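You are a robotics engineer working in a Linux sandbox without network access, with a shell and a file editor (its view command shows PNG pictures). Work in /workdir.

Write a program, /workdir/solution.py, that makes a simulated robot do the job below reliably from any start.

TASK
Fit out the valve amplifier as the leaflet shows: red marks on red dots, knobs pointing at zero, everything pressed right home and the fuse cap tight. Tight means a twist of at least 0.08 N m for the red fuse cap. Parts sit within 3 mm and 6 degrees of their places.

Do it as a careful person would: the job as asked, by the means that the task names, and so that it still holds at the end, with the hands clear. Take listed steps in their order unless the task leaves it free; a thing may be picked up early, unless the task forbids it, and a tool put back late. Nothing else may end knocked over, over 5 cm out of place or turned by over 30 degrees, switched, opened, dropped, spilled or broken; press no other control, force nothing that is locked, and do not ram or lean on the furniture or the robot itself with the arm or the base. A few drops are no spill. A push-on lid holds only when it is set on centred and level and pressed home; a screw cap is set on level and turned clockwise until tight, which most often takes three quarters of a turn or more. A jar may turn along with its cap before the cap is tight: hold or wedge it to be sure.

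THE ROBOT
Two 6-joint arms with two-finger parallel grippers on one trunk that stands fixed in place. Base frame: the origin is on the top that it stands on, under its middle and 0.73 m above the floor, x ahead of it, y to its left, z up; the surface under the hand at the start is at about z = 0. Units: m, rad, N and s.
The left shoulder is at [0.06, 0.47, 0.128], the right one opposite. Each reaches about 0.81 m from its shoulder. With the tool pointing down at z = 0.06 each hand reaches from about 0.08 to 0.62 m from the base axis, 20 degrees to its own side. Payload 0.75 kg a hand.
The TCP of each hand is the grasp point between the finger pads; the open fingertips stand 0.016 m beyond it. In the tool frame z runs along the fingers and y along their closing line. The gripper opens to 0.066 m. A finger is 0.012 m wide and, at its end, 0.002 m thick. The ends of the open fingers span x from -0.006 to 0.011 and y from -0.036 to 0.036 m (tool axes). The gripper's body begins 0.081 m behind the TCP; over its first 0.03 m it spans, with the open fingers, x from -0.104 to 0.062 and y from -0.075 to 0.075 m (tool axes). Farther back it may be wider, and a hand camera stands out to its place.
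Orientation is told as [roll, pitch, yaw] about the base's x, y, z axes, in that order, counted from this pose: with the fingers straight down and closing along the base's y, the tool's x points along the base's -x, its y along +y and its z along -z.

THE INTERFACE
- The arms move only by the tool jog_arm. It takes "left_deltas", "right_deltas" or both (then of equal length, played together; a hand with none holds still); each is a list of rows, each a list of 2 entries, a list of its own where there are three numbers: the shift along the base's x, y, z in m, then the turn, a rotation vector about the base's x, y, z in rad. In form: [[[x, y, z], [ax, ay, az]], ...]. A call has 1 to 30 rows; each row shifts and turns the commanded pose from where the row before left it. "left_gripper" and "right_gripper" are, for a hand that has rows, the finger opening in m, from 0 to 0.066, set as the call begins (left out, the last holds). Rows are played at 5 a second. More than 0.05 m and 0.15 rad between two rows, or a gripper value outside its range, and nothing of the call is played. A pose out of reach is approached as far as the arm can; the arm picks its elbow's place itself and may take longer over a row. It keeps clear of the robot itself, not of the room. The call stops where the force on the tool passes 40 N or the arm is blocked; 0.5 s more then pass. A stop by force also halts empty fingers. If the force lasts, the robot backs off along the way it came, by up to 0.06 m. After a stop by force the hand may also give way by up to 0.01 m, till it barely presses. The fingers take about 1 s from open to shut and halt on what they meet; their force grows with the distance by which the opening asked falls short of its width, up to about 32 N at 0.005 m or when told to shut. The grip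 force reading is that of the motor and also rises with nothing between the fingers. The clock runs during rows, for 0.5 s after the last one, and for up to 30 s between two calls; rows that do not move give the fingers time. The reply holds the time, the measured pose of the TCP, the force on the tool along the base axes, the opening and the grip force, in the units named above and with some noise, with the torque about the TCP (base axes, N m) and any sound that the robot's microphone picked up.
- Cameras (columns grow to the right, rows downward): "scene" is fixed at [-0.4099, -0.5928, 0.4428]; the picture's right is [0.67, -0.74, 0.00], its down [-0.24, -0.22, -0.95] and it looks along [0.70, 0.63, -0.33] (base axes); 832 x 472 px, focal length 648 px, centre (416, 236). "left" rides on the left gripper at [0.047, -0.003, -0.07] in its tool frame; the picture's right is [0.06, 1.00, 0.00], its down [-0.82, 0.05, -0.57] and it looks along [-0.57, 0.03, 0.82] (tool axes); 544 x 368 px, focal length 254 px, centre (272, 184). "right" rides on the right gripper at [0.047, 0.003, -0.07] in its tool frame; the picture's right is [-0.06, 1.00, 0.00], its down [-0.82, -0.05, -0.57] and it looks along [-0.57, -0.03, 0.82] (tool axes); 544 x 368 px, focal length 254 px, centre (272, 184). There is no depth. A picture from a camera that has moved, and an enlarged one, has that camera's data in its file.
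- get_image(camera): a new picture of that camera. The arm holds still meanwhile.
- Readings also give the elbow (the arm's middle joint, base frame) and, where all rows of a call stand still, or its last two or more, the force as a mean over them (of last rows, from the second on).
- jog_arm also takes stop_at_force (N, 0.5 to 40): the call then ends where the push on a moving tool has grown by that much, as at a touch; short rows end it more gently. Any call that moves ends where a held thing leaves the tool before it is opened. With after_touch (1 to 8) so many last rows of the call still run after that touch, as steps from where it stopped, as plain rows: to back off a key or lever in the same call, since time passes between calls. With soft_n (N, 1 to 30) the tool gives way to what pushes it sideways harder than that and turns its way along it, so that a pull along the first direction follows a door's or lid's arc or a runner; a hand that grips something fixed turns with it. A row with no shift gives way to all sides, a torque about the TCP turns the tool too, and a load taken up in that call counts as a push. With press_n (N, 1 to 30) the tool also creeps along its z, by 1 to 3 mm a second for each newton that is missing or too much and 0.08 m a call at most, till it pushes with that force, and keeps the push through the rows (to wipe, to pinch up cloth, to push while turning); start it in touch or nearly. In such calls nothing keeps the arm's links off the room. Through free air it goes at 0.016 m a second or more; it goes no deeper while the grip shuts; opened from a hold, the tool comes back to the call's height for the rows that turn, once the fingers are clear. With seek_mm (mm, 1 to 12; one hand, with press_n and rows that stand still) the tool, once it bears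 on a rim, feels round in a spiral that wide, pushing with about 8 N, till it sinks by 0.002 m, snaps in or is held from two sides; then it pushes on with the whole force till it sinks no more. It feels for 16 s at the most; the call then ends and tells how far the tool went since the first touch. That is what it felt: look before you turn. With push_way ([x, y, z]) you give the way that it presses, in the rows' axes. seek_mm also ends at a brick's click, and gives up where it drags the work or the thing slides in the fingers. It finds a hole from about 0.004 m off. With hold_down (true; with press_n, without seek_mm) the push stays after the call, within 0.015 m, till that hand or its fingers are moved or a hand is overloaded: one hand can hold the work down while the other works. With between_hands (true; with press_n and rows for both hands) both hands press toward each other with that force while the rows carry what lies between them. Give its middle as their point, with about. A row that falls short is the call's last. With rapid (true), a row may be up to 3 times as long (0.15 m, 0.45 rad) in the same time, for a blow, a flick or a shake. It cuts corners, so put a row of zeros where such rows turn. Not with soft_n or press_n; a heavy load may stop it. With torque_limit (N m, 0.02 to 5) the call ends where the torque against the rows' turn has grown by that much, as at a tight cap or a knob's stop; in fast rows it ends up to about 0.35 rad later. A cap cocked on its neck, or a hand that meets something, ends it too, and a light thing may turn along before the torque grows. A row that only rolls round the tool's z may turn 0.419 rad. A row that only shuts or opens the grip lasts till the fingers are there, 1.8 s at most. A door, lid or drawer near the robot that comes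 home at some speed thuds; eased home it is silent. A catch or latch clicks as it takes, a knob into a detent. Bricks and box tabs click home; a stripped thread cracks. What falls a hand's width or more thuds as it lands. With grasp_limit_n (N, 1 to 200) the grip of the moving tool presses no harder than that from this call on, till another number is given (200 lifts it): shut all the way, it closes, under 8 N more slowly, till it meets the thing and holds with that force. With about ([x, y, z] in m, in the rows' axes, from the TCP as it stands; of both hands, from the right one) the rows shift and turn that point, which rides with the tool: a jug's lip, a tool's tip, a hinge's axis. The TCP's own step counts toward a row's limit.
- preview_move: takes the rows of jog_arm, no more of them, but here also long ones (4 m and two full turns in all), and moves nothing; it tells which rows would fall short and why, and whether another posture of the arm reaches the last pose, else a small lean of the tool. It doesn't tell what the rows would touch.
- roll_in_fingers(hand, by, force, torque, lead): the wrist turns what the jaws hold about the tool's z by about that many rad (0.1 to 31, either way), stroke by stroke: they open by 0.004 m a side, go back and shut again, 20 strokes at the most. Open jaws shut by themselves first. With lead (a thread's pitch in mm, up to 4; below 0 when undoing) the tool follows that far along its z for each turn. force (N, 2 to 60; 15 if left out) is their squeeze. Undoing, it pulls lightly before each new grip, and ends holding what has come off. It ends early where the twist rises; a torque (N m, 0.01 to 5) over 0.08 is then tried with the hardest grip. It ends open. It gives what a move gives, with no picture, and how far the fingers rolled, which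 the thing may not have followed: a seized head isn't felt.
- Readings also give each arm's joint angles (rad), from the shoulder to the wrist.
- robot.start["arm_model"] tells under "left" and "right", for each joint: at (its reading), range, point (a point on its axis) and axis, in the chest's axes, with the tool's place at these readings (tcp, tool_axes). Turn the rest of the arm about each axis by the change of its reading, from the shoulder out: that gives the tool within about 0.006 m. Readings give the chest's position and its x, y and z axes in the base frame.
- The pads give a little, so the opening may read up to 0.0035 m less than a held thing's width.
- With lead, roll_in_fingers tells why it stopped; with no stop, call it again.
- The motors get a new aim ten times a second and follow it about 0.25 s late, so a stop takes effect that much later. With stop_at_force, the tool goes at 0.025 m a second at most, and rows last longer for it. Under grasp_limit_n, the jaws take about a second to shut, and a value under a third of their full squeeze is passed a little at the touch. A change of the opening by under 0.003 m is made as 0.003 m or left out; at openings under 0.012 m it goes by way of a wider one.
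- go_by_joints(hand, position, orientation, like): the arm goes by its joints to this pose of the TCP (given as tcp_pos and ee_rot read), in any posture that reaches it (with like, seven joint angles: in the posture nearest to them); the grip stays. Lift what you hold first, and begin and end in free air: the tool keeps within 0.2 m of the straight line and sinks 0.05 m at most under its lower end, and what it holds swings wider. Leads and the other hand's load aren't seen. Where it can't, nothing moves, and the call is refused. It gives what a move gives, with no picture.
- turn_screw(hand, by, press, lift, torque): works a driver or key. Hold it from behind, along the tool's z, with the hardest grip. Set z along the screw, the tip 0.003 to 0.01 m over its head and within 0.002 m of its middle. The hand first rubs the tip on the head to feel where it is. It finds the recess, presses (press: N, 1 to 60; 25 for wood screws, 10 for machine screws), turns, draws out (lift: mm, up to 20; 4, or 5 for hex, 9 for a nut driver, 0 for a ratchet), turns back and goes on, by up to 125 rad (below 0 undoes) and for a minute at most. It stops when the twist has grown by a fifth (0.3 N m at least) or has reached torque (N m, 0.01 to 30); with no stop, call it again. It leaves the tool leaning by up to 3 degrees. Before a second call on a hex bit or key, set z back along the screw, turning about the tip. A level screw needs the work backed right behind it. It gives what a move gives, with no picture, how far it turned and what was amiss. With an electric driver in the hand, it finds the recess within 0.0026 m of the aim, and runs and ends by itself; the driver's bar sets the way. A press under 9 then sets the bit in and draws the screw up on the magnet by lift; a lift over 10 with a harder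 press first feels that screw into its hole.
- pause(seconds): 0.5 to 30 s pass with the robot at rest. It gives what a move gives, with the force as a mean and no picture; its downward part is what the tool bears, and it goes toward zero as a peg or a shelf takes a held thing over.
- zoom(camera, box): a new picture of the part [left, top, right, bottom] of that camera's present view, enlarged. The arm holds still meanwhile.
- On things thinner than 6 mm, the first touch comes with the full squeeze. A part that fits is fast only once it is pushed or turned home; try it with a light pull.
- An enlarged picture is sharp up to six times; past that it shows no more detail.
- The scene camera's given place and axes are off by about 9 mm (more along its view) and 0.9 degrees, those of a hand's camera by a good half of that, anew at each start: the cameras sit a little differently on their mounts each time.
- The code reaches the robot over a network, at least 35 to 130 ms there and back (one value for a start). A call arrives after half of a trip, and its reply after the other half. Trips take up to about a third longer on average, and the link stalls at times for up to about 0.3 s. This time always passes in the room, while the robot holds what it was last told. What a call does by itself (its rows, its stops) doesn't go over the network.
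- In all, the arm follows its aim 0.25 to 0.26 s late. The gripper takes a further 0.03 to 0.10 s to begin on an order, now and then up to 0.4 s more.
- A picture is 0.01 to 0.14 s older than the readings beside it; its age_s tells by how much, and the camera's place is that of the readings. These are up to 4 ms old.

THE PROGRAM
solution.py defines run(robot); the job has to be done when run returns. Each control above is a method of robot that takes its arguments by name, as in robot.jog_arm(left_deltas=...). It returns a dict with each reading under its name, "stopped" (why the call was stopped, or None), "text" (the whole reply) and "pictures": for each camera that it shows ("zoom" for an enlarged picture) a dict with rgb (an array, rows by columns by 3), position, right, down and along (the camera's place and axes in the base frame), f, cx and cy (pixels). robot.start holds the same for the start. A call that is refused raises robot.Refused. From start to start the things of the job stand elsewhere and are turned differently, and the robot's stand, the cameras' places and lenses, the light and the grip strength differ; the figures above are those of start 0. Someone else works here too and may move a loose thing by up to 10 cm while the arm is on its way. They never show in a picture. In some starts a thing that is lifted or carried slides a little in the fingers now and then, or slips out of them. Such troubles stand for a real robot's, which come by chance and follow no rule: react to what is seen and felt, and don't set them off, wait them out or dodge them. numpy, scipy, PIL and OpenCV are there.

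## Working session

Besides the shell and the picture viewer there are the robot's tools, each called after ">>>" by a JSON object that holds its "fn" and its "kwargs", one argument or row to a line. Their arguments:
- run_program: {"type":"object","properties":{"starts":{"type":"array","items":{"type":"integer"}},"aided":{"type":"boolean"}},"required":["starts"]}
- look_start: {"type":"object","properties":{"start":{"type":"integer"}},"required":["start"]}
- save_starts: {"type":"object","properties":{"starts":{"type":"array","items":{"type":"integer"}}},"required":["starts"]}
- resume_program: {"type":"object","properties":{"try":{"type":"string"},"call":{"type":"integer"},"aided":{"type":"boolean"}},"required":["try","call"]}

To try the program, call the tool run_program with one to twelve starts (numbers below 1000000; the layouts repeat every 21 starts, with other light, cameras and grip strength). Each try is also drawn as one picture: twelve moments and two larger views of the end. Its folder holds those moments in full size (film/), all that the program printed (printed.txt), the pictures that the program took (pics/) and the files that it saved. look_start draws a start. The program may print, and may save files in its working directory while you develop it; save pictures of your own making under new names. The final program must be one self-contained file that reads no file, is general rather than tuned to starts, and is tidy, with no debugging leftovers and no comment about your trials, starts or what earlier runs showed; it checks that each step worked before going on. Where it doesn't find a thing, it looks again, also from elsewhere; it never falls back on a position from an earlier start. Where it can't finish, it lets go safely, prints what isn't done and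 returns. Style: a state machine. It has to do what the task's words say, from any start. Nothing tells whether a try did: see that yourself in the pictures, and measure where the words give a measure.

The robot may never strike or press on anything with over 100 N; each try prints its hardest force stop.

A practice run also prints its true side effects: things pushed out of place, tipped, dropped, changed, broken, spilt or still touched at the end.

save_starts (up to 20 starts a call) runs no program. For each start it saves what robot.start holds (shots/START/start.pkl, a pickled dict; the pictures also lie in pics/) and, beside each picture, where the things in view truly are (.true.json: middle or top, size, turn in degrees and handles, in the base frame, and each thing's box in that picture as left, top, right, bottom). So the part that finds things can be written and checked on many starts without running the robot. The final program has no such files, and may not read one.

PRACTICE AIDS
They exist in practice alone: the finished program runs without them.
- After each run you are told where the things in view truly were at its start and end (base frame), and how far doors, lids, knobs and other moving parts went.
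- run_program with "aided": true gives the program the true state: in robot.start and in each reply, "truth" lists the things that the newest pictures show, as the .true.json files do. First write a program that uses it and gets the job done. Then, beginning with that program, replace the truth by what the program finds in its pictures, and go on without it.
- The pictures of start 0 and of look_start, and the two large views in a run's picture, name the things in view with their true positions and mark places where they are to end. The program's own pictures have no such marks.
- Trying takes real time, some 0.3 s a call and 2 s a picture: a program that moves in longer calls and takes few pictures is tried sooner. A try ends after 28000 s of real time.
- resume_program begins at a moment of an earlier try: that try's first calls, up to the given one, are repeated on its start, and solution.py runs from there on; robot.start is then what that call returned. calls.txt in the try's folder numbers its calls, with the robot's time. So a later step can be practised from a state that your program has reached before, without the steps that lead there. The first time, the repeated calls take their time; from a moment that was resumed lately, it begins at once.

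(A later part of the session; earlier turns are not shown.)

View /workdir/v/scenes0.png

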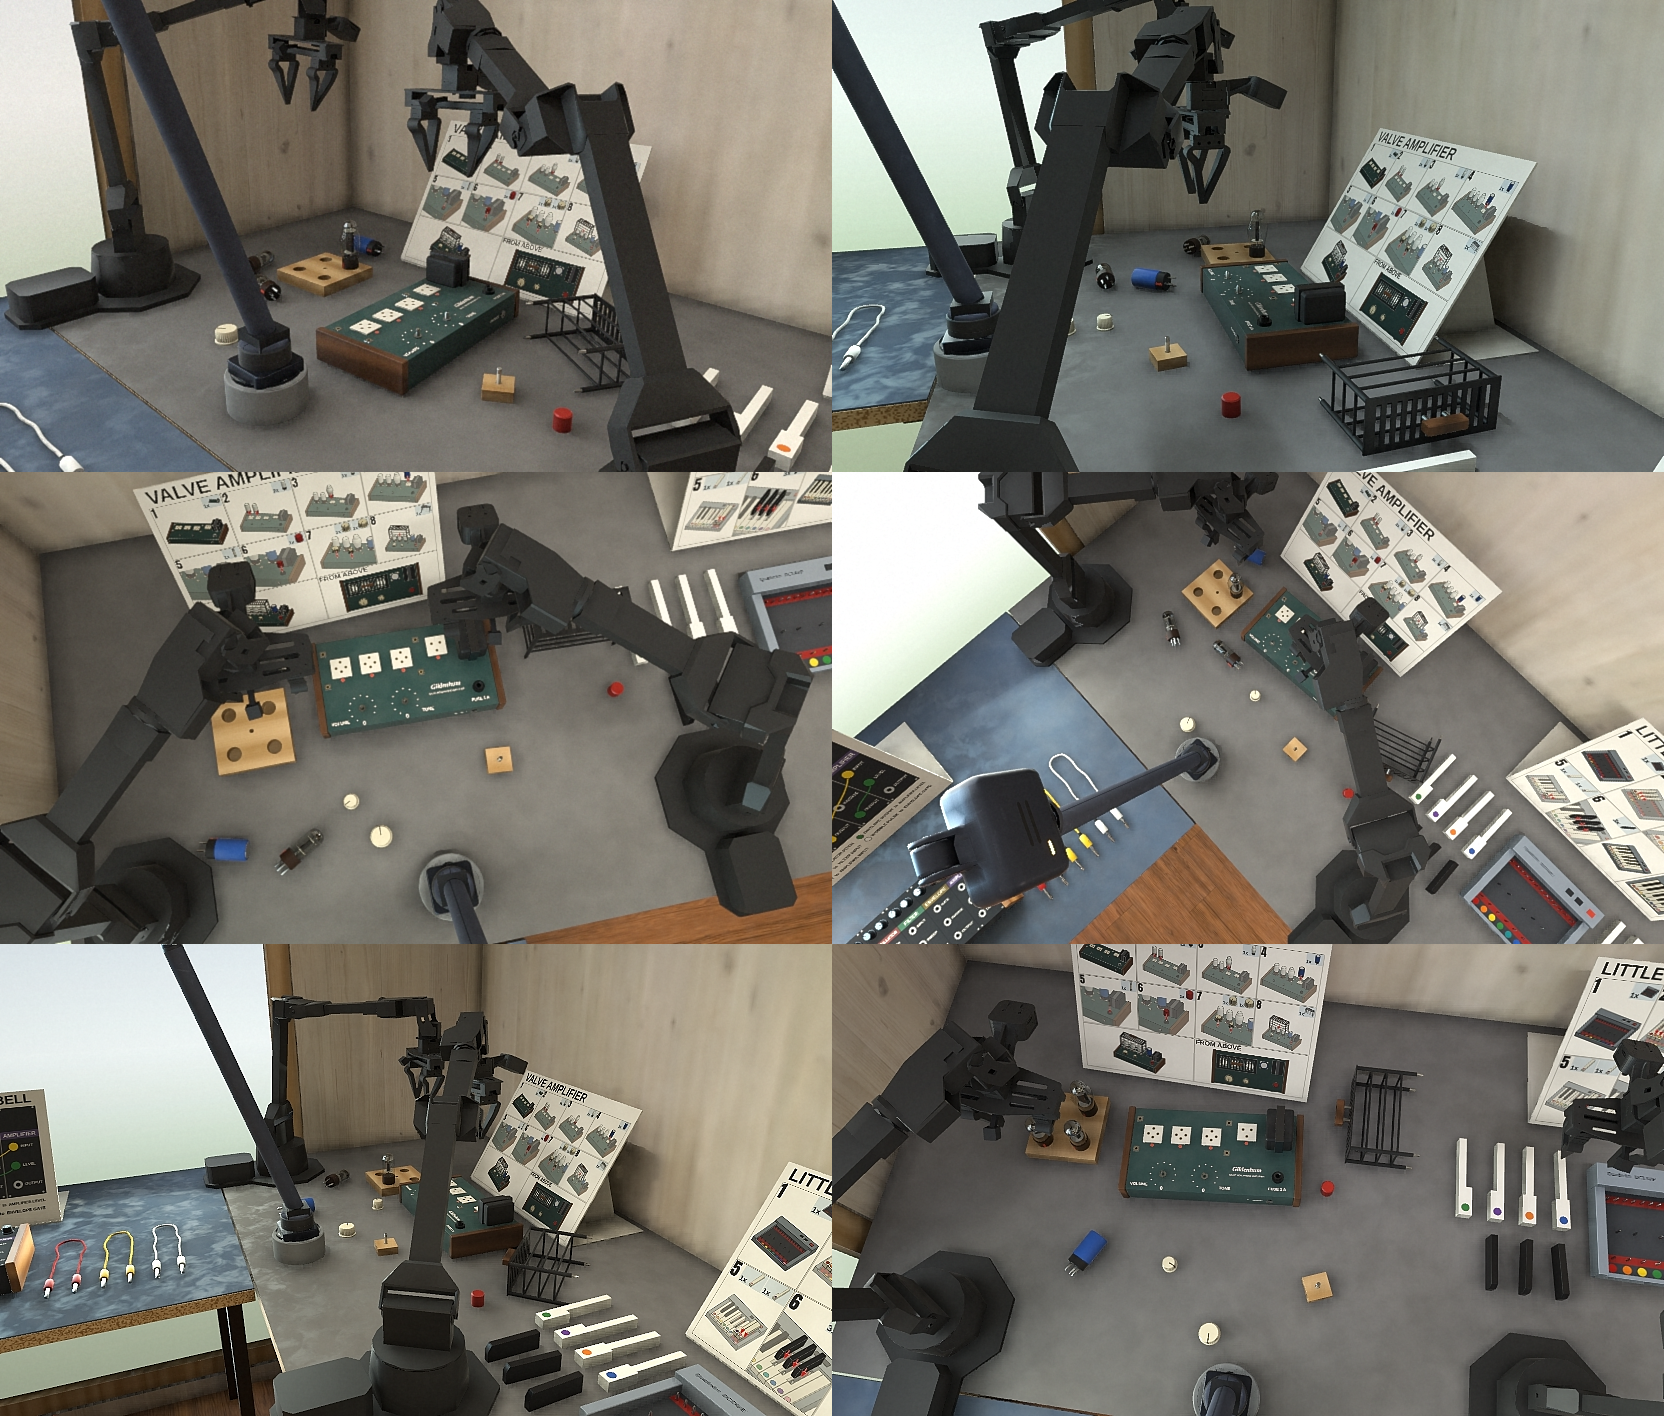

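>>> {"fn": "look_start", "kwargs": {
  "start": 2
}}

```text
t: 0.0
left_tcp_pos: [0.2975, 0.192, 0.2816]
left_ee_rot: [0.014, 0.014, -0.002]
left_wrist_force: [0.2, -0.3, 0.2]
left_moment: [-0.03, -0.03, -0.02]
left_opening: 0.0659
left_finger_force: 0.1
left_joint angles: [0.862, 0.052, 0.0, 1.326, 0.002, 1.782, 0.859]
left_elbow: [0.109, 0.4131, 0.4237]
right_tcp_pos: [0.3393, -0.0965, 0.2303]
right_ee_rot: [-0.017, 0.014, 0.007]
right_wrist_force: [0.2, 0.2, -0.3]
right_moment: [0.04, -0.02, 0.03]
right_opening: 0.0659
right_finger_force: 0.0
right_joint angles: [0.929, 0.414, 0.0, 0.984, 0.002, 1.766, 0.922]
right_elbow: [0.1649, -0.3299, 0.3788]
chest position: [-0.0001, -0.0001, 0.128]
chest axes: [[1.0, 0.0004, 0.0], [-0.0004, 1.0, 0.0], [0.0, 0.0, 1.0]]
pictures: runs/003_start2/pics/000_scene.png, runs/003_start2/pics/000_right.png, runs/003_start2/pics/000_left.png
```

View /workdir/runs/003_start2/pics/000_scene.png

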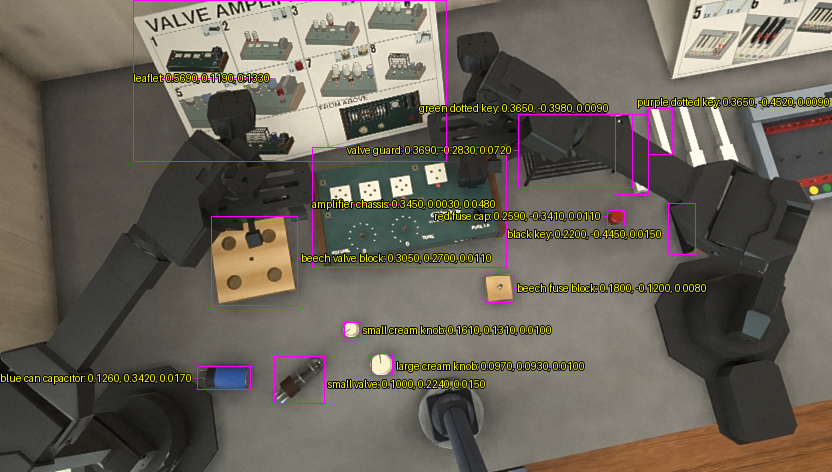

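View /workdir/v/scenes6.png

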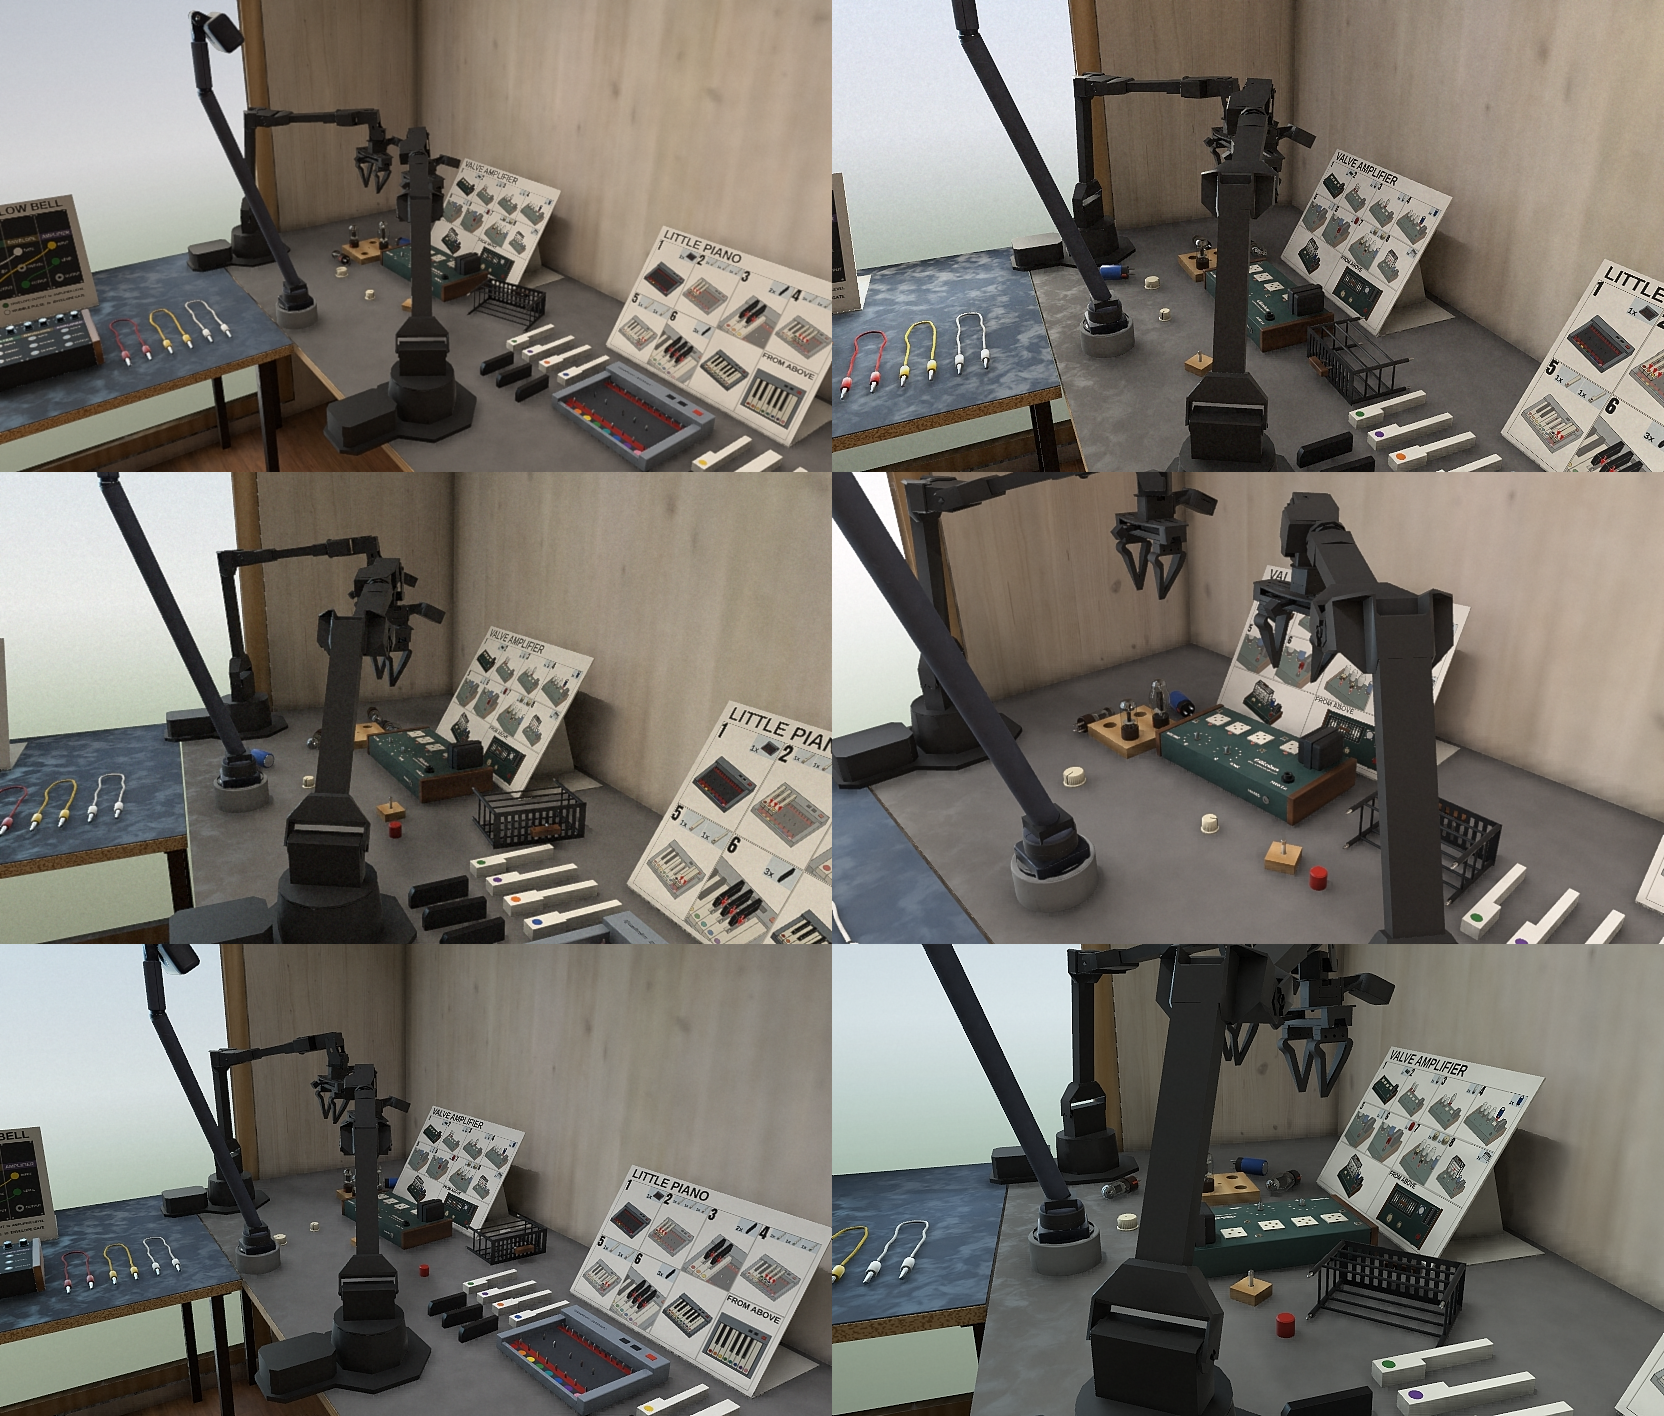

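View /workdir/v/scenes12.png

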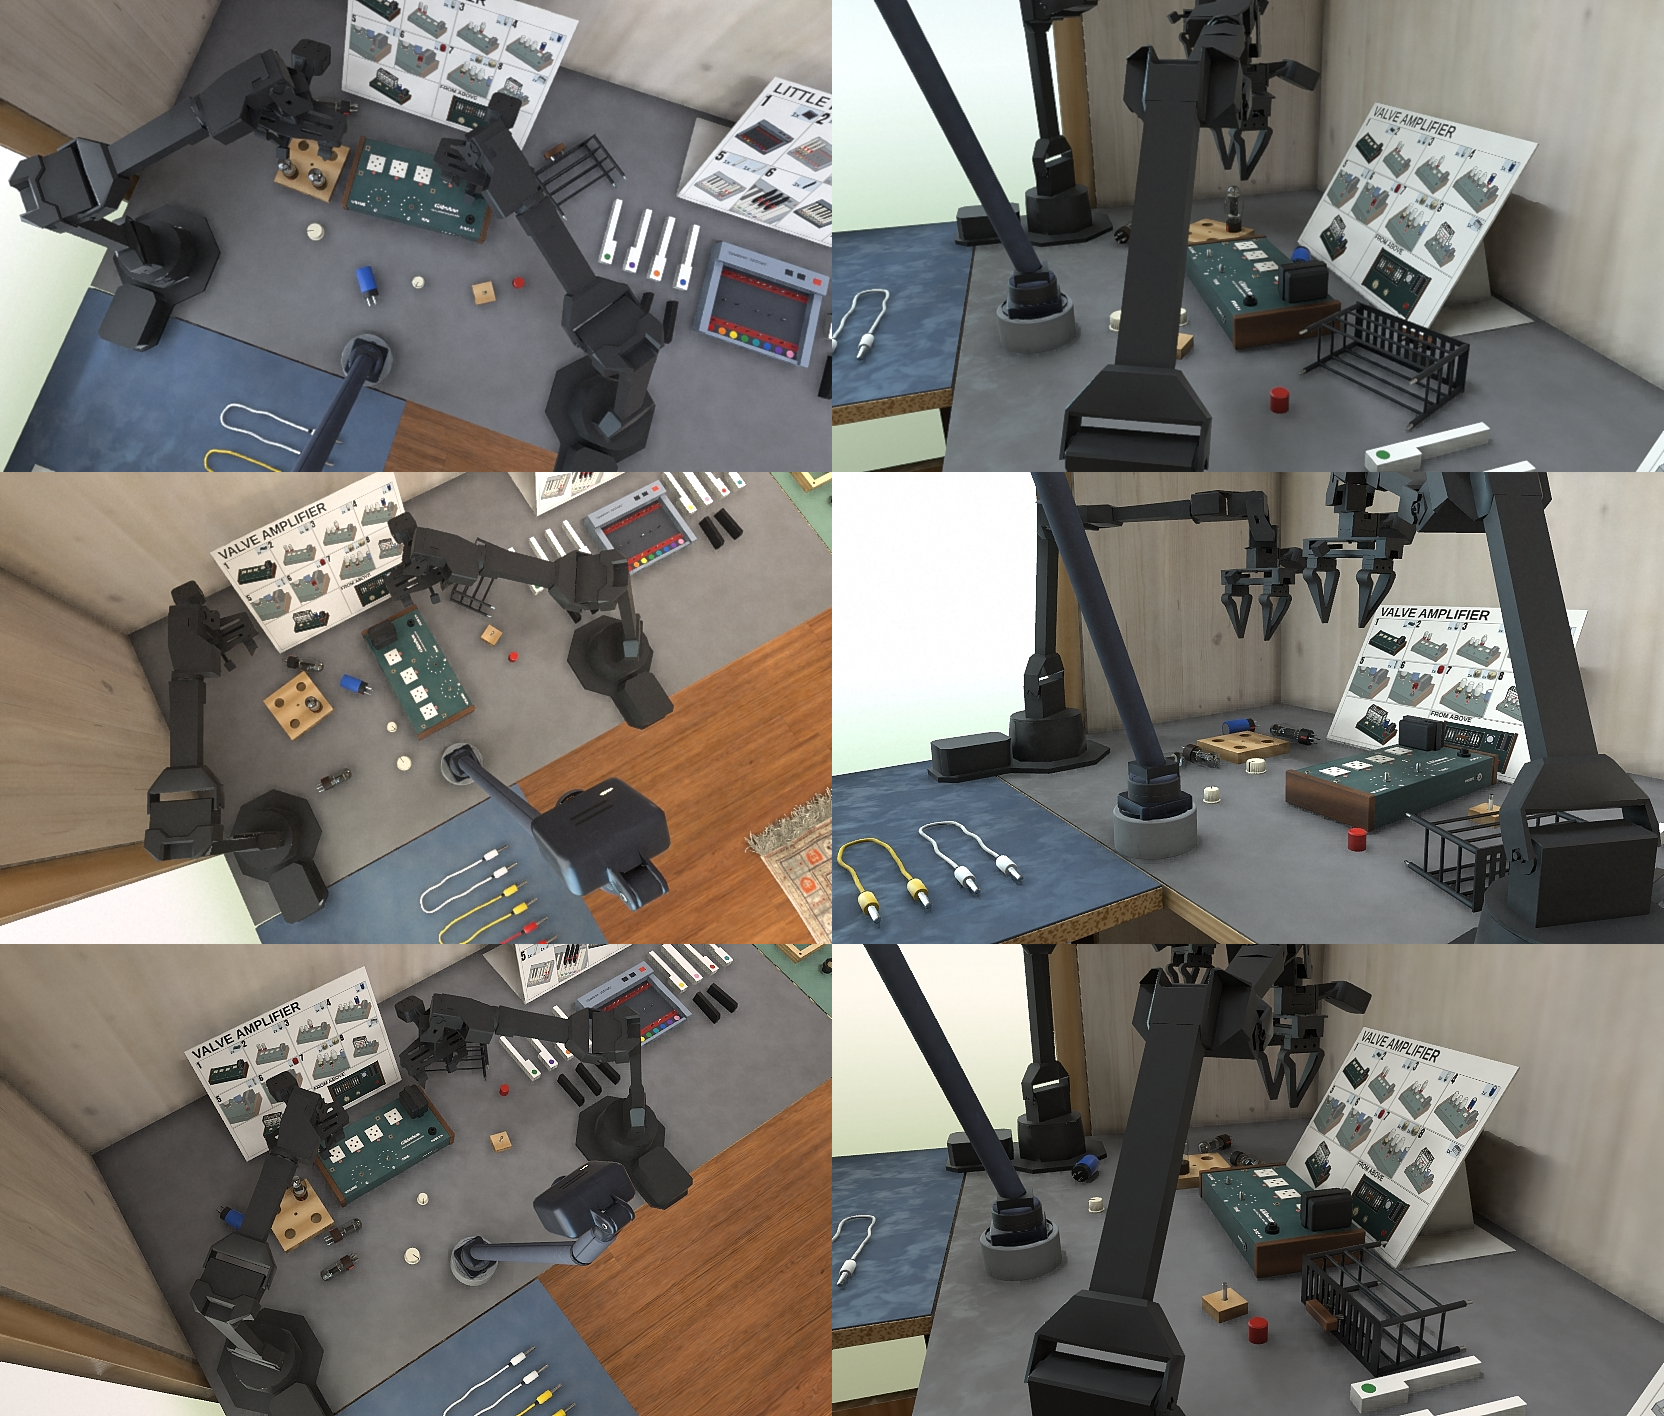

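```bash
cd /workdir; cat > solution.py <<'E'
import numpy as np, os, sys, time
def run(robot):
    print(os.getcwd(), os.listdir('.'), sys.version, os.cpu_count())
    print([m for m in dir(robot) if not m.startswith('_')])
    print(robot.start.get('truth'))
    for box in ([240,0,510,160],[240,0,380,80],[370,0,510,80],[240,60,380,160],[370,60,510,160],[280,150,480,270],[180,110,290,230],[490,110,610,240],[220,270,290,340],[310,300,400,410],[460,220,520,370]):
        r=robot.zoom(camera='scene',box=box)
        p=r['pictures']['zoom']
        print({k:(v.shape if k=='rgb' else v) for k,v in p.items()})
    print(r.keys()); print(r['text'])
    r=robot.jog_arm(left_deltas=[[[0,0,0.01],[0,0,0]]])
    print(r.keys()); print(r['text']); print(r['pictures'].keys())
    r=robot.preview_move(left_deltas=[[[0,0,0.01],[0,0,0]]])
    print(r.keys()); print(r['text'])
E
```

```text
(no output)
```

>>> {"fn": "run_program", "kwargs": {
  "starts": [5],
  "aided": true
}}

```text
start 5: the program ran to its end; ended at 2 s after 13 calls; force stops 0; side effects: none; picture: runs/004_start5/film.png
truly, at the start (base frame, m): amplifier chassis middle [0.387, 0.084, 0.048], turned -85.0 degrees; small valve middle [0.379, 0.384, 0.05], turned -68.0 degrees; small valve middle [0.381, 0.318, 0.05], turned -118.0 degrees; large valve middle [0.447, 0.32, 0.059], turned -103.0 degrees; blue can capacitor middle [0.188, 0.268, 0.017], turned 68.0 degrees; red fuse cap middle [0.361, -0.117, 0.011], turned -141.0 degrees; large cream knob middle [0.093, 0.044, 0.01], turned -88.0 degrees; small cream knob middle [0.194, 0.127, 0.01], turned -23.0 degrees; valve guard middle [0.498, -0.187, 0.032], turned -179.0 degrees; orange dotted key middle [0.415, -0.456, 0.009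], turned -91.0 degrees; blue dotted key middle [0.415, -0.51, 0.009], turned -89.0 degrees; purple dotted key middle [0.415, -0.402, 0.009], turned -90.0 degrees; black key middle [0.27, -0.45, 0.015], turned -92.0 degrees; black key middle [0.27, -0.505, 0.015], turned -86.0 degrees; green dotted key middle [0.415, -0.348, 0.009], turned -89.0 degrees; black key middle [0.27, -0.395, 0.015], turned -89.0 degrees
truly, at the end (base frame, m): amplifier chassis middle [0.387, 0.084, 0.048], turned -85.0 degrees; ceramic fuse middle [0.19, -0.118, 0.021], turned -68.0 degrees; small valve middle [0.379, 0.384, 0.05], turned -68.0 degrees; small valve middle [0.381, 0.318, 0.05], turned -118.0 degrees; large valve middle [0.447, 0.32, 0.059], turned -103.0 degrees; blue can capacitor middle [0.188, 0.268, 0.017], turned 68.0 degrees; red fuse cap middle [0.361, -0.117, 0.011], turned -141.0 degrees; large cream knob middle [0.093, 0.044, 0.01], turned -88.0 degrees; small cream knob middle [0.194, 0.127, 0.01], turned -23.0 degrees; valve guard middle [0.498, -0.187, 0.032], turned -179.0 degrees; orange dotted key middle [0.415, -0.456, 0.009], turned -91.0 degrees; blue dotted key middle [0.415, -0.51, 0.009], turned -89.0 degrees; purple dotted key middle [0.415, -0.402, 0.009], turned -90.0 degrees; black key middle [0.27, -0.45, 0.015], turned -92.0 degrees; black key middle [0.27, -0.505, 0.015], turned -86.0 degrees; green dotted key middle [0.415, -0.348, 0.009], turned -89.0 degrees
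, 3)}
{'position': array([-0.0139, -0.0443,  1.0415]), 'right': array([ 0.1434, -0.9897,  0.    ]), 'down': array([-0.9267, -0.1343, -0.3511]), 'along': array([ 0.3474,  0.0504, -0.9364]), 'f': 2325.2, 'cx': -70.5, 'cy': 457.5, 'age_s': 0.107, 'rgb': (472, 832, 3)}
{'position': array([-0.0139, -0.0443,  1.0415]), 'right': array([ 0.1434, -0.9897,  0.    ]), 'down': array([-0.9267, -0.1343, -0.3511]), 'along': array([ 0.3474,  0.0504, -0.9364]), 'f': 4318.2, 'cx': 1501.6, 'cy': -229.3, 'age_s': 0.094, 'rgb': (472, 832, 3)}
{'position': array([-0.0139, -0.0443,  1.0415]), 'right': array([ 0.1434, -0.9897,  0.    ]), 'down': array([-0.9267, -0.1343, -0.3511]), 'along': array([ 0.3474,  0.0504, -0.9364]), 'f': 2747.9, 'cx': 677.7, 'cy': -274.6, 'age_s': 0.071, 'rgb': (472, 832, 3)}
{'position': array([-0.0139, -0.0443,  1.0415]), 'right': array([ 0.1434, -0.9897,  0.    ]), 'down': array([-0.9267, -0.1343, -0.3511]), 'along': array([ 0.3474,  0.0504, -0.9364]), 'f': 2015.2, 'cx': 183.1, 'cy': 50.3, 'age_s': 0.048, 'rgb': (472, 832, 3)}
dict_keys(['stopped', 'text', '3.15 times; it has an f, cx and cy of its own', 'truth', 'pictures'])
3.15 times; it has an f, cx and cy of its own
dict_keys(['stopped', 'text', 't', 'left_tcp_pos', 'left_ee_rot', 'left_wrist_force', 'left_moment', 'left_opening', 'left_finger_force', 'left_joint angles', 'left_elbow', 'right_tcp_pos', 'right_ee_rot', 'right_wrist_force', 'right_moment', 'right_opening', 'right_finger_force', 'right_joint angles', 'right_elbow', "left joints allow a turn about the tool's z of", 'chest position', 'chest axes', 'truth', 'pictures'])
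t: 2.0
left_tcp_pos: [0.3072, 0.3236, 0.2642]
left_ee_rot: [0.011, 0.016, -0.002]
left_wrist_force: [-2.3, 1.7, -2.9]
left_moment: [-0.04, -0.01, -0.01]
left_opening: 0.066
left_finger_force: 0.0
left_joint angles: [0.536, -0.22, 0.0, 1.691, -0.002, 1.691, 0.534]
left_elbow: [0.0538, 0.4739, 0.4339]
right_tcp_pos: [0.3948, -0.4695, 0.2024]
right_ee_rot: [-0.002, 0.019, 0.007]
right_wrist_force: [-1.6, 0.6, 0.3]
right_moment: [-0.04, -0.01, -0.01]
right_opening: 0.066
right_finger_force: 0.2
right_joint angles: [0.002, -0.065, 0.0, 1.733, -0.002, 1.492, -0.005]
right_elbow: [0.1001, -0.47, 0.4311]
left joints allow a turn about the tool's z of: [3.491, -2.443]
chest position: [0.0, 0.0001, 0.128]
chest axes: [[1.0, 0.0, 0.0], [0.0, 1.0, 0.0], [0.0, 0.0, 1.0]]
dict_keys([])
dict_keys(['stopped', 'text', 'every row is in reach', 'truth', 'pictures'])
every row is in reach
```

```bash
cd /workdir; ls -R runs/004_start5; head -c 1500 runs/004_start5/printed.txt; cat runs/004_start5/calls.txt
```

```text
runs/004_start5:
calls.txt
film
film.png
pics
printed.txt
solution.py

runs/004_start5/film:
00_0s.png
01_0s.png
02_0s.png
03_0s.png
04_0s.png
05_0s.png
06_2s.png
07_2s.png
08_2s.png
09_2s.png
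10_2s.png
11_2s.png

runs/004_start5/pics:
000_left.json
000_left.png
000_right.json
000_right.png
000_scene.json
000_scene.png
001_zoom.json
001_zoom.png
002_zoom.json
002_zoom.png
003_zoom.json
003_zoom.png
004_zoom.json
004_zoom.png
005_zoom.json
005_zoom.png
006_zoom.json
006_zoom.png
007_zoom.json
007_zoom.png
008_zoom.json
008_zoom.png
009_zoom.json
009_zoom.png
010_zoom.json
010_zoom.png
011_zoom.json
011_zoom.png
/workdir/runs/004_start5 ['.link', 'solution.py', 'printed.txt', 'pics'] 3.13.15 (main, Aug  5 2026, 12:25:43) [GCC 15.3.0] 2
['Refused', 'start']
[{'name': 'amplifier chassis', 'centre': [0.387, 0.084, 0.048], 'size': [0.304, 0.154, 0.095], 'yaw': -85.0, 'tilt': 0, 'foot_top_z': [0.0, 0.095]}, {'name': 'small valve', 'centre': [0.379, 0.384, 0.05], 'size': [0.031, 0.031, 0.089], 'yaw': -68.0, 'tilt': 0, 'foot_top_z': [0.005, 0.094]}, {'name': 'small valve', 'centre': [0.381, 0.318, 0.05], 'size': [0.031, 0.031, 0.089], 'yaw': -118.0, 'tilt': 0, 'foot_top_z': [0.005, 0.094]}, {'name': 'large valve', 'centre': [0.447, 0.32, 0.059], 'size': [0.039, 0.039, 0.107], 'yaw': -103.0, 'tilt': 0, 'foot_top_z': [0.005, 0.112]}, {'name': 'blue can capacitor', 'centre': [0.188, 0.268, 0.017], 'size': [0.034, 0.034, 0.078], 'yaw': 68.0, 'tilt': 90, 'foot_top_z': [0.0, 0.034]}, {'name': 'red fuse cap', 'centre': [0.361, -0.117, 0.011], 'size': [0.022, 0.022, 0.022], 'yaw': -141.0, 'tilt': 0, 'foot_top_z': [0.0, 0.022]}, {'name': 'large cream knob', 'centre': [0.093, 0.044, 0.01], 'size': [0.035, 0.035, 0.019], 'yaw': -88.0, 'tilt': 0, 'foot_top_z': [0.0, 0.019]}, {'name': 'small cream knob', 'centre': [0.194, 0.127, 0.01], 'size': [0.025, 0.025, 0.019], 'yaw': -23.0, 'tilt': 0, 'foot_top_z': [0.0, 0.019]}, {'name': 'valve guard', 'centre': [0.498, -0.187, 0.032], 'size':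 [0.162, 0.064, 0.143], 'yaw': -179.0, 'tilt': 90, 'foot_top_z': [0.0, 0.064]}, {'name': 'orange dotted key', 'centre': [01 0.1 s zoom
2 0.2 s zoom
3 0.3 s zoom
4 0.4 s zoom
5 0.6 s zoom
6 0.7 s zoom
7 0.8 s zoom
8 0.9 s zoom
9 1.0 s zoom
10 1.1 s zoom
11 1.2 s zoom
12 2.0 s jog_arm
13 2.1 s preview_move
```

```bash
cd /workdir; cat > mont.py <<'E'
"""mont.py out cols scale files... : montage of pictures"""
import cv2,numpy as np,sys,os
out,cols,scale=sys.argv[1],int(sys.argv[2]),float(sys.argv[3])
ims=[]
for f in sys.argv[4:]:
    im=cv2.imread(f)
    if scale!=1: im=cv2.resize(im,None,fx=scale,fy=scale,interpolation=cv2.INTER_AREA if scale<1 else cv2.INTER_CUBIC)
    cv2.putText(im,os.path.basename(f)[:-4],(3,12),0,0.4,(0,255,255),1)
    ims.append(im)
H=max(i.shape[0] for i in ims);W=max(i.shape[1] for i in ims)
rows=(len(ims)+cols-1)//cols
M=np.zeros((rows*H,cols*W,3),np.uint8)
for k,im in enumerate(ims):
    M[k//cols*H:k//cols*H+im.shape[0],k%cols*W:k%cols*W+im.shape[1]]=im
cv2.imwrite(out,M)
E
python3 mont.py v/a.png 2 1 runs/004_start5/pics/00[1-6]_zoom.png;python3 mont.py v/b.png 2 1 runs/004_start5/pics/00[7-9]_zoom.png runs/004_start5/pics/01*_zoom.png
```

```text
(no output)
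```

View /workdir/v/a.png

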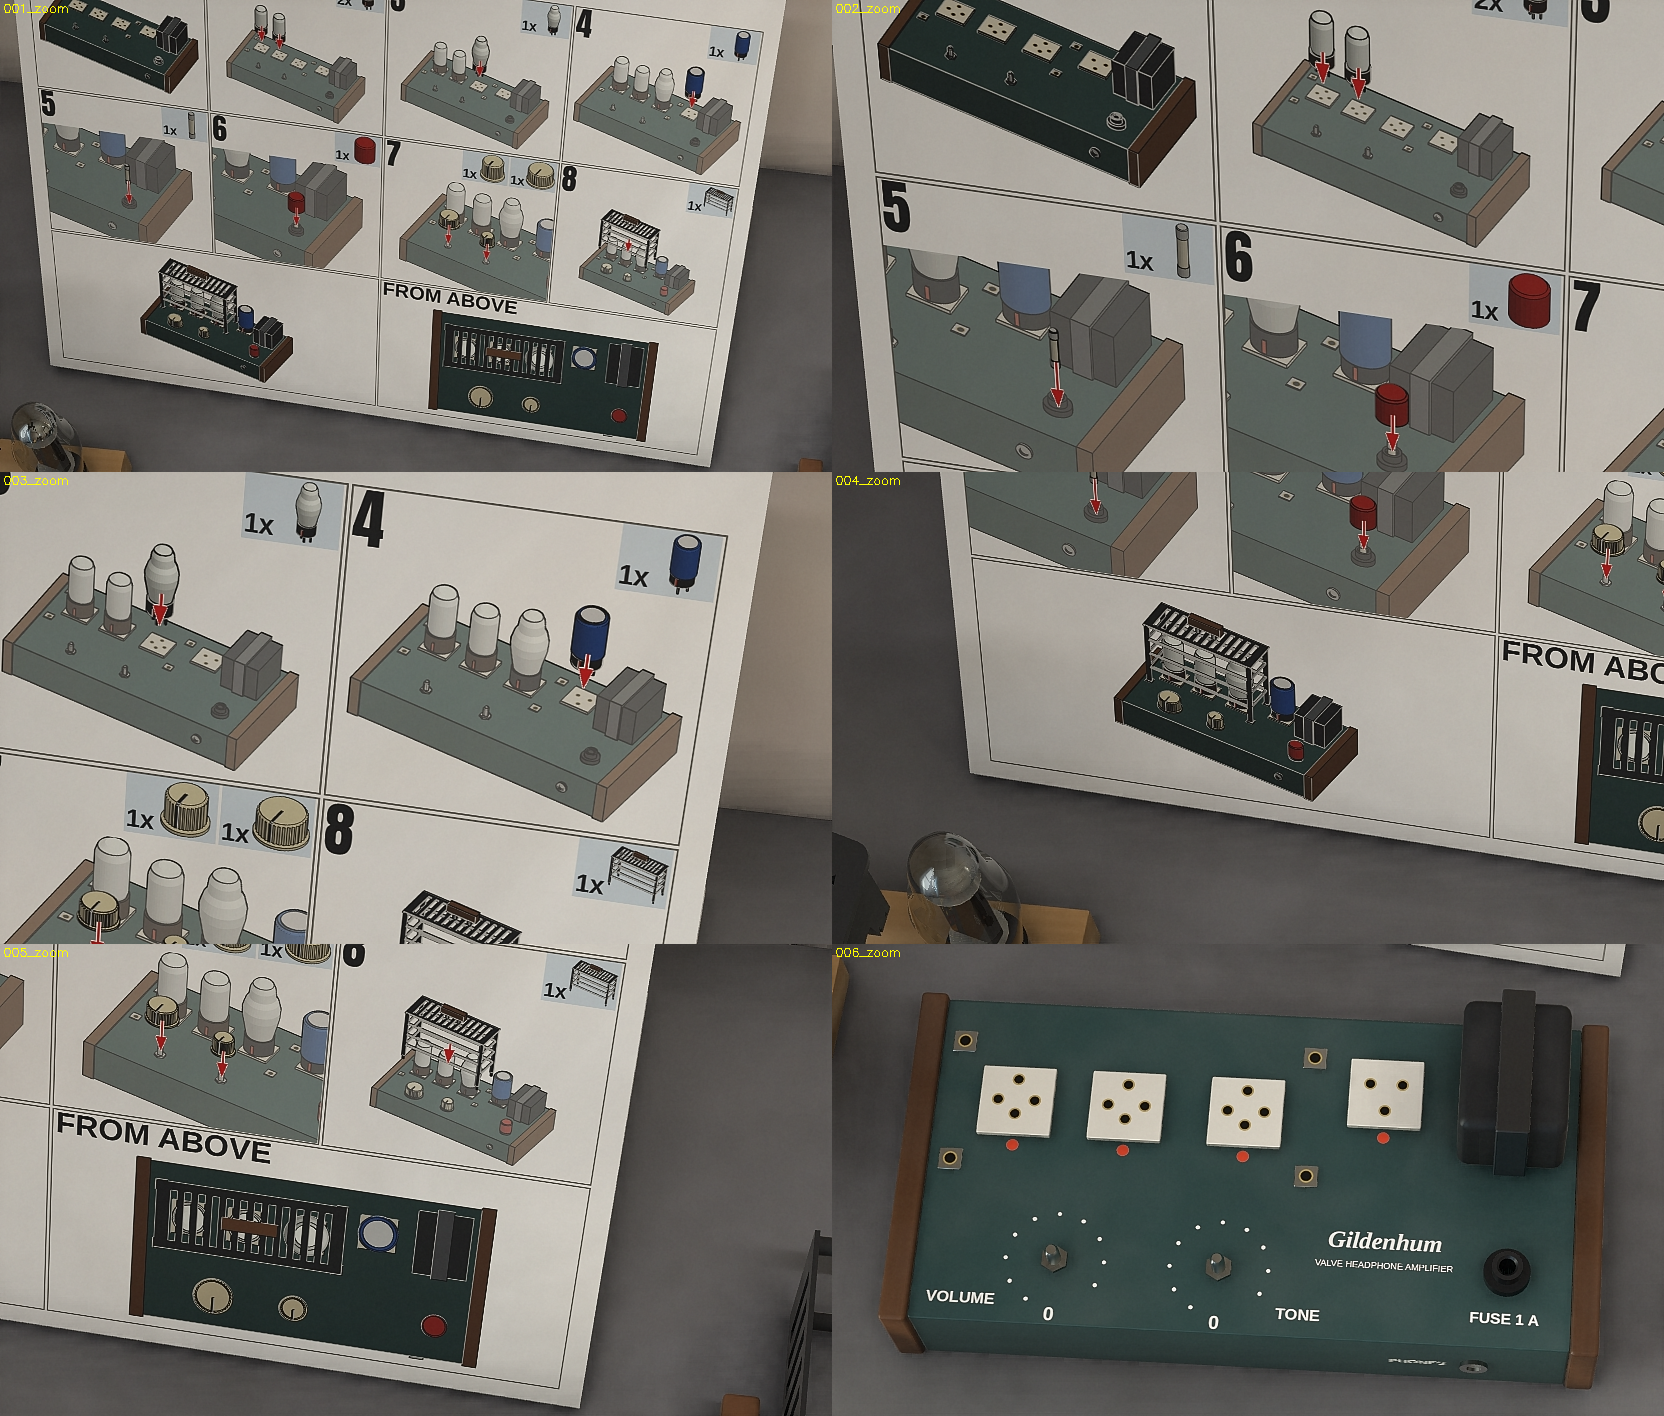

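View /workdir/v/b.png

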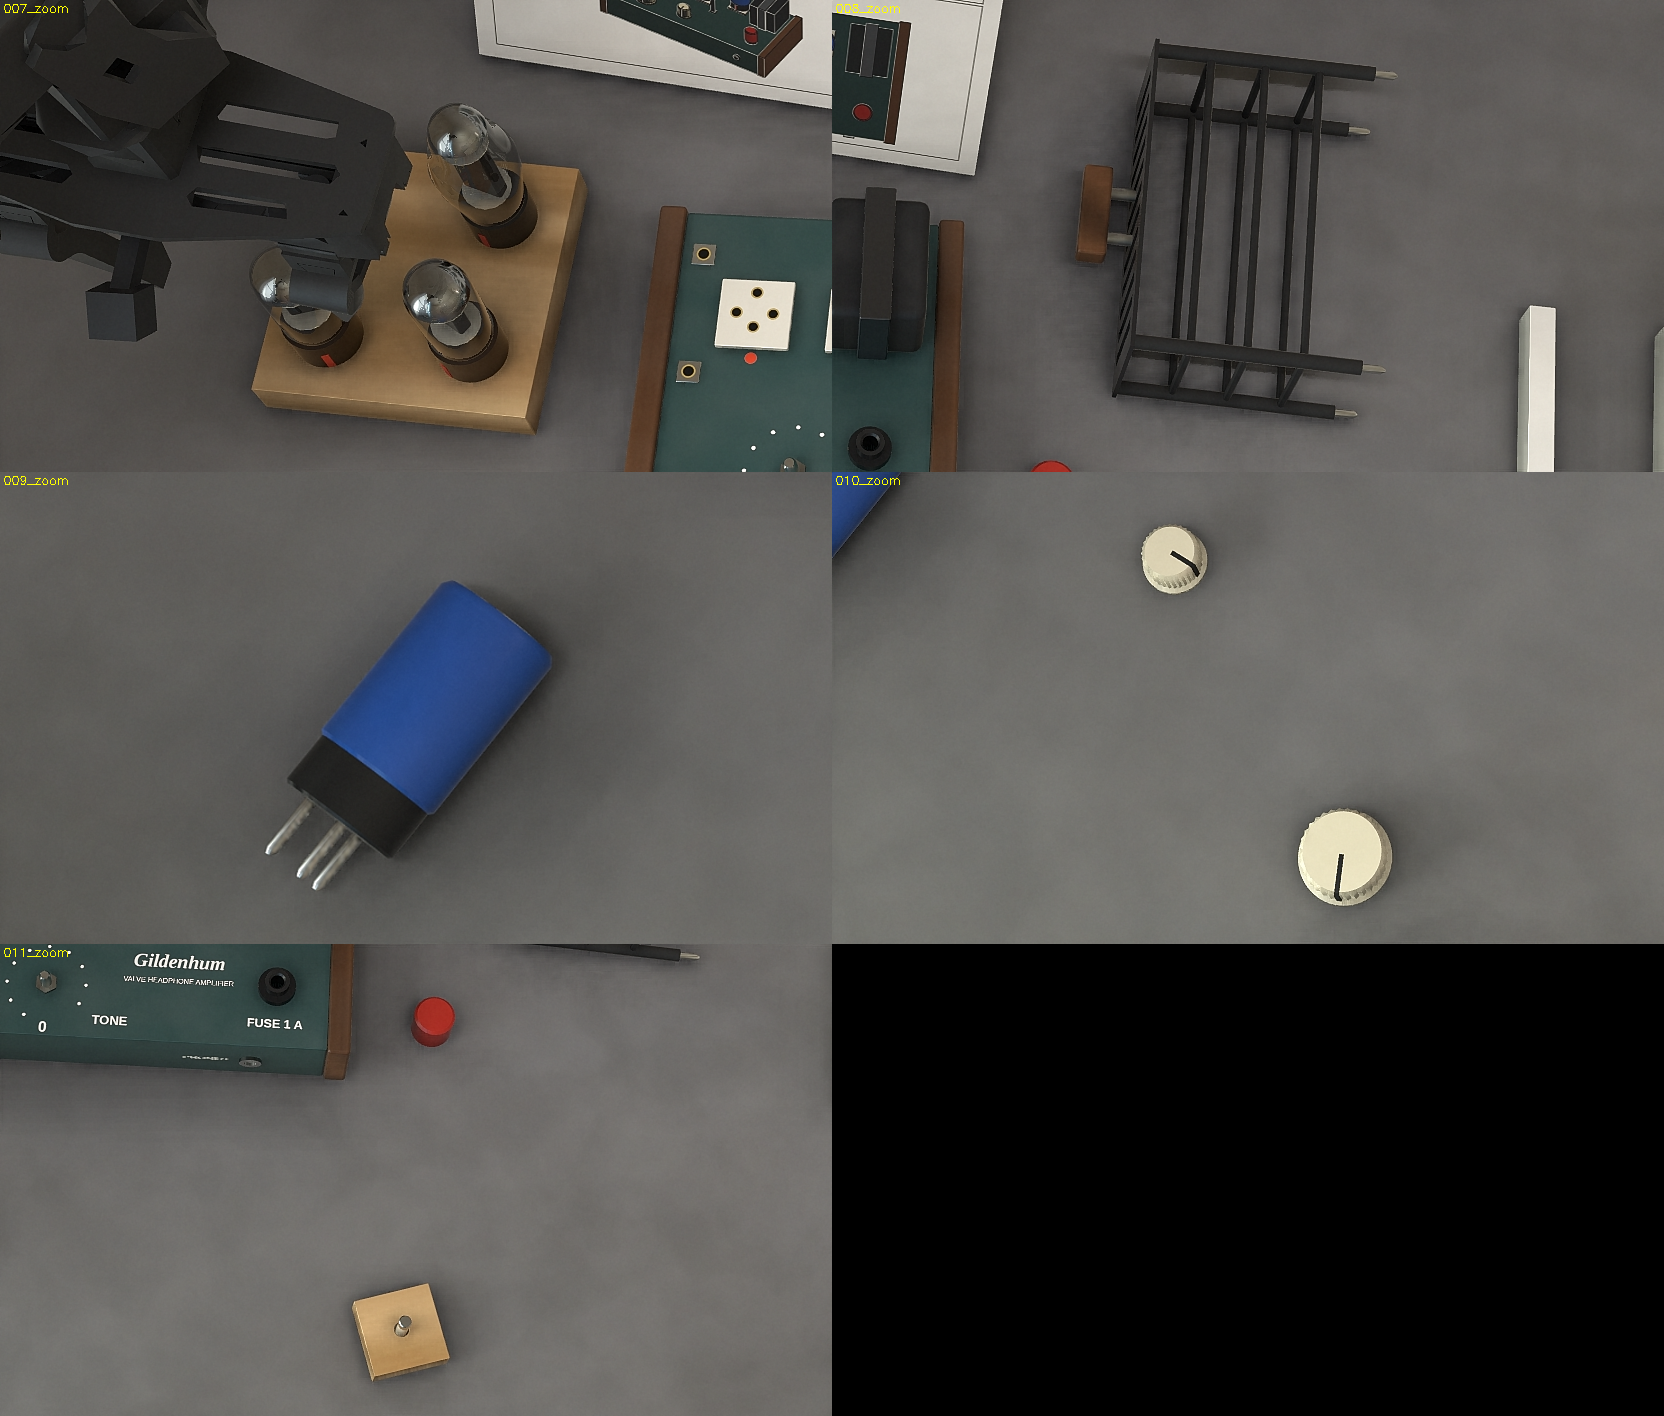

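```bash
cd /workdir; mkdir -p exp
cat > exp/xl.py <<'E'
import numpy as np, time, pickle, json
from scipy.spatial.transform import Rotation as Rot
R0=np.diag([-1.,1,-1])
def rv(v): return Rot.from_rotvec(v).as_matrix()
def lg(R): return Rot.from_matrix(R).as_rotvec()
def Rz(a): return rv([0,0,a])
def Ry(a): return rv([0,a,0])
def Rx(a): return rv([a,0,0])
def toR(e): return Rot.from_euler('xyz',e).as_matrix()@R0
def tool(az,tilt,spin=0):
    """fingers point toward azimuth az, tilt from straight down"""
    return Rz(az)@Ry(-tilt)@R0@Rz(-spin)
class X:
    def __init__(s,robot):
        s.r=robot; s.last=robot.start; s.cmd={h:s.pose(h) for h in('left','right')}; s.n=0; s.log=[]
    def pose(s,h): return np.array(s.last[h+'_tcp_pos']),toR(s.last[h+'_ee_rot'])
    def call(s,name,**k):
        r=getattr(s.r,name)(**k); s.n+=1
        if 'left_tcp_pos' in r: s.last=r
        s.reply=r
        return r
    def jog(s,h,rows,grip=None,**k):
        k[h+'_deltas']=[[list(map(float,a)),list(map(float,b))] for a,b in rows]
        if grip is not None: k[h+'_gripper']=grip
        p,R=s.cmd[h]
        for a,b in rows: p=p+a; R=rv(b)@R
        s.cmd[h]=(p,R)
        return s.call('jog_arm',**k)
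    def rel(s,h,d,w=(0,0,0),step=0.03,still=0,**k):
        d=np.array(d,float);w=np.array(w,float)
        n=int(max(1,np.ceil(np.linalg.norm(d)/step),np.ceil(np.linalg.norm(w)/0.12)))
        rows=[(d/n,w/n)]*n+[(np.zeros(3),np.zeros(3))]*still
        for i in range(0,len(rows),30): r=s.jog(h,rows[i:i+30],**k)
        return r
    def go(s,h,p,R,**k):
        p0,R1=s.pose(h)
        return s.rel(h,np.array(p)-p0,lg(R@R1.T),**k)
    def show(s,h,tag=''):
        l=s.last
        print(s.n,tag,'t',l['t'],'p',l[h+'_tcp_pos'],'e',l[h+'_ee_rot'],'F',l[h+'_wrist_force'],'M',l[h+'_moment'],'o',l[h+'_opening'],l[h+'_finger_force'],'stop',l['stopped'])
    def pic(s,cam,box=None,tag=None):
        r=s.call('get_image',camera=cam) if box is None else s.call('zoom',camera=cam,box=[int(b) for b in box])
        p=r['pictures'][cam if box is None else 'zoom']
        s.log.append(dict(tag=tag,cam=cam,box=box,pic=p,state={k:v for k,v in s.last.items() if k not in('pictures','text')},truth=r.get('truth')))
        return p
    def save(s): pickle.dump(s.log,open('log.pkl','wb'))
    def truth(s,name):
        return [t for t in s.reply.get('truth',[]) if t['name']==name]
E
cat > solution.py <<'E'
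import sys; sys.path.insert(0,'/workdir/exp')
from xl import *
def run(robot):
    x=X(robot); h='left'; t0=time.time()
    def err(tag):
        p,R=x.pose(h); c,Rc=x.cmd[h]
        print(tag,'t',x.last['t'],'real %.1f'%(time.time()-t0),'err mm',np.round((p-c)*1000,1),'deg',np.round(np.degrees(lg(R@Rc.T)),2),'F',x.last[h+'_wrist_force'],x.last['stopped'])
    for i in range(3): x.rel(h,[0,0,0]); err('zero')
    x.rel(h,[-0.05,-0.15,0.0]); err('big')
    for i in range(3): x.rel(h,[0,0,0]); err('zero')
    x.call('pause',seconds=3); err('pause')
    for d in ([0,0,-0.03],[0,0,0.01],[0,0,0.002],[0,0,0.002],[0,0,-0.002],[0,0,-0.002],[0,0,-0.002],[0,0,-0.002],[0,0,-0.002]):
        x.rel(h,d); err(str(d))
    for ax in (0,1):
        for a in [0.001]*5+[-0.001]*8+[0.01,-0.01]:
            d=[0,0,0]; d[ax]=a
            x.rel(h,d); err(str(d))
    for ax in (0,1,2):
        for a in [0.01]*3+[-0.01]*4:
            d=[0,0,0]; d[ax]=a
            x.rel(h,[0,0,0],d); err('rot'+str(d))
    x.rel(h,[0,0,0],still=29); err('long')
    x.pic('left'); err('pic')
    x.pic('left',[180,60,360,180]); err('zoom')
    print(x.reply['text'],x.reply.keys())
    for g in (0.04,0.02,0.0):
        x.rel(h,[0,0,0],grip=g,still=3); x.show(h); x.pic('left')
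    print(x.reply['text'],x.reply.keys())
    x.pic('scene'); err('scene')
E
```

```text
(no output)
```

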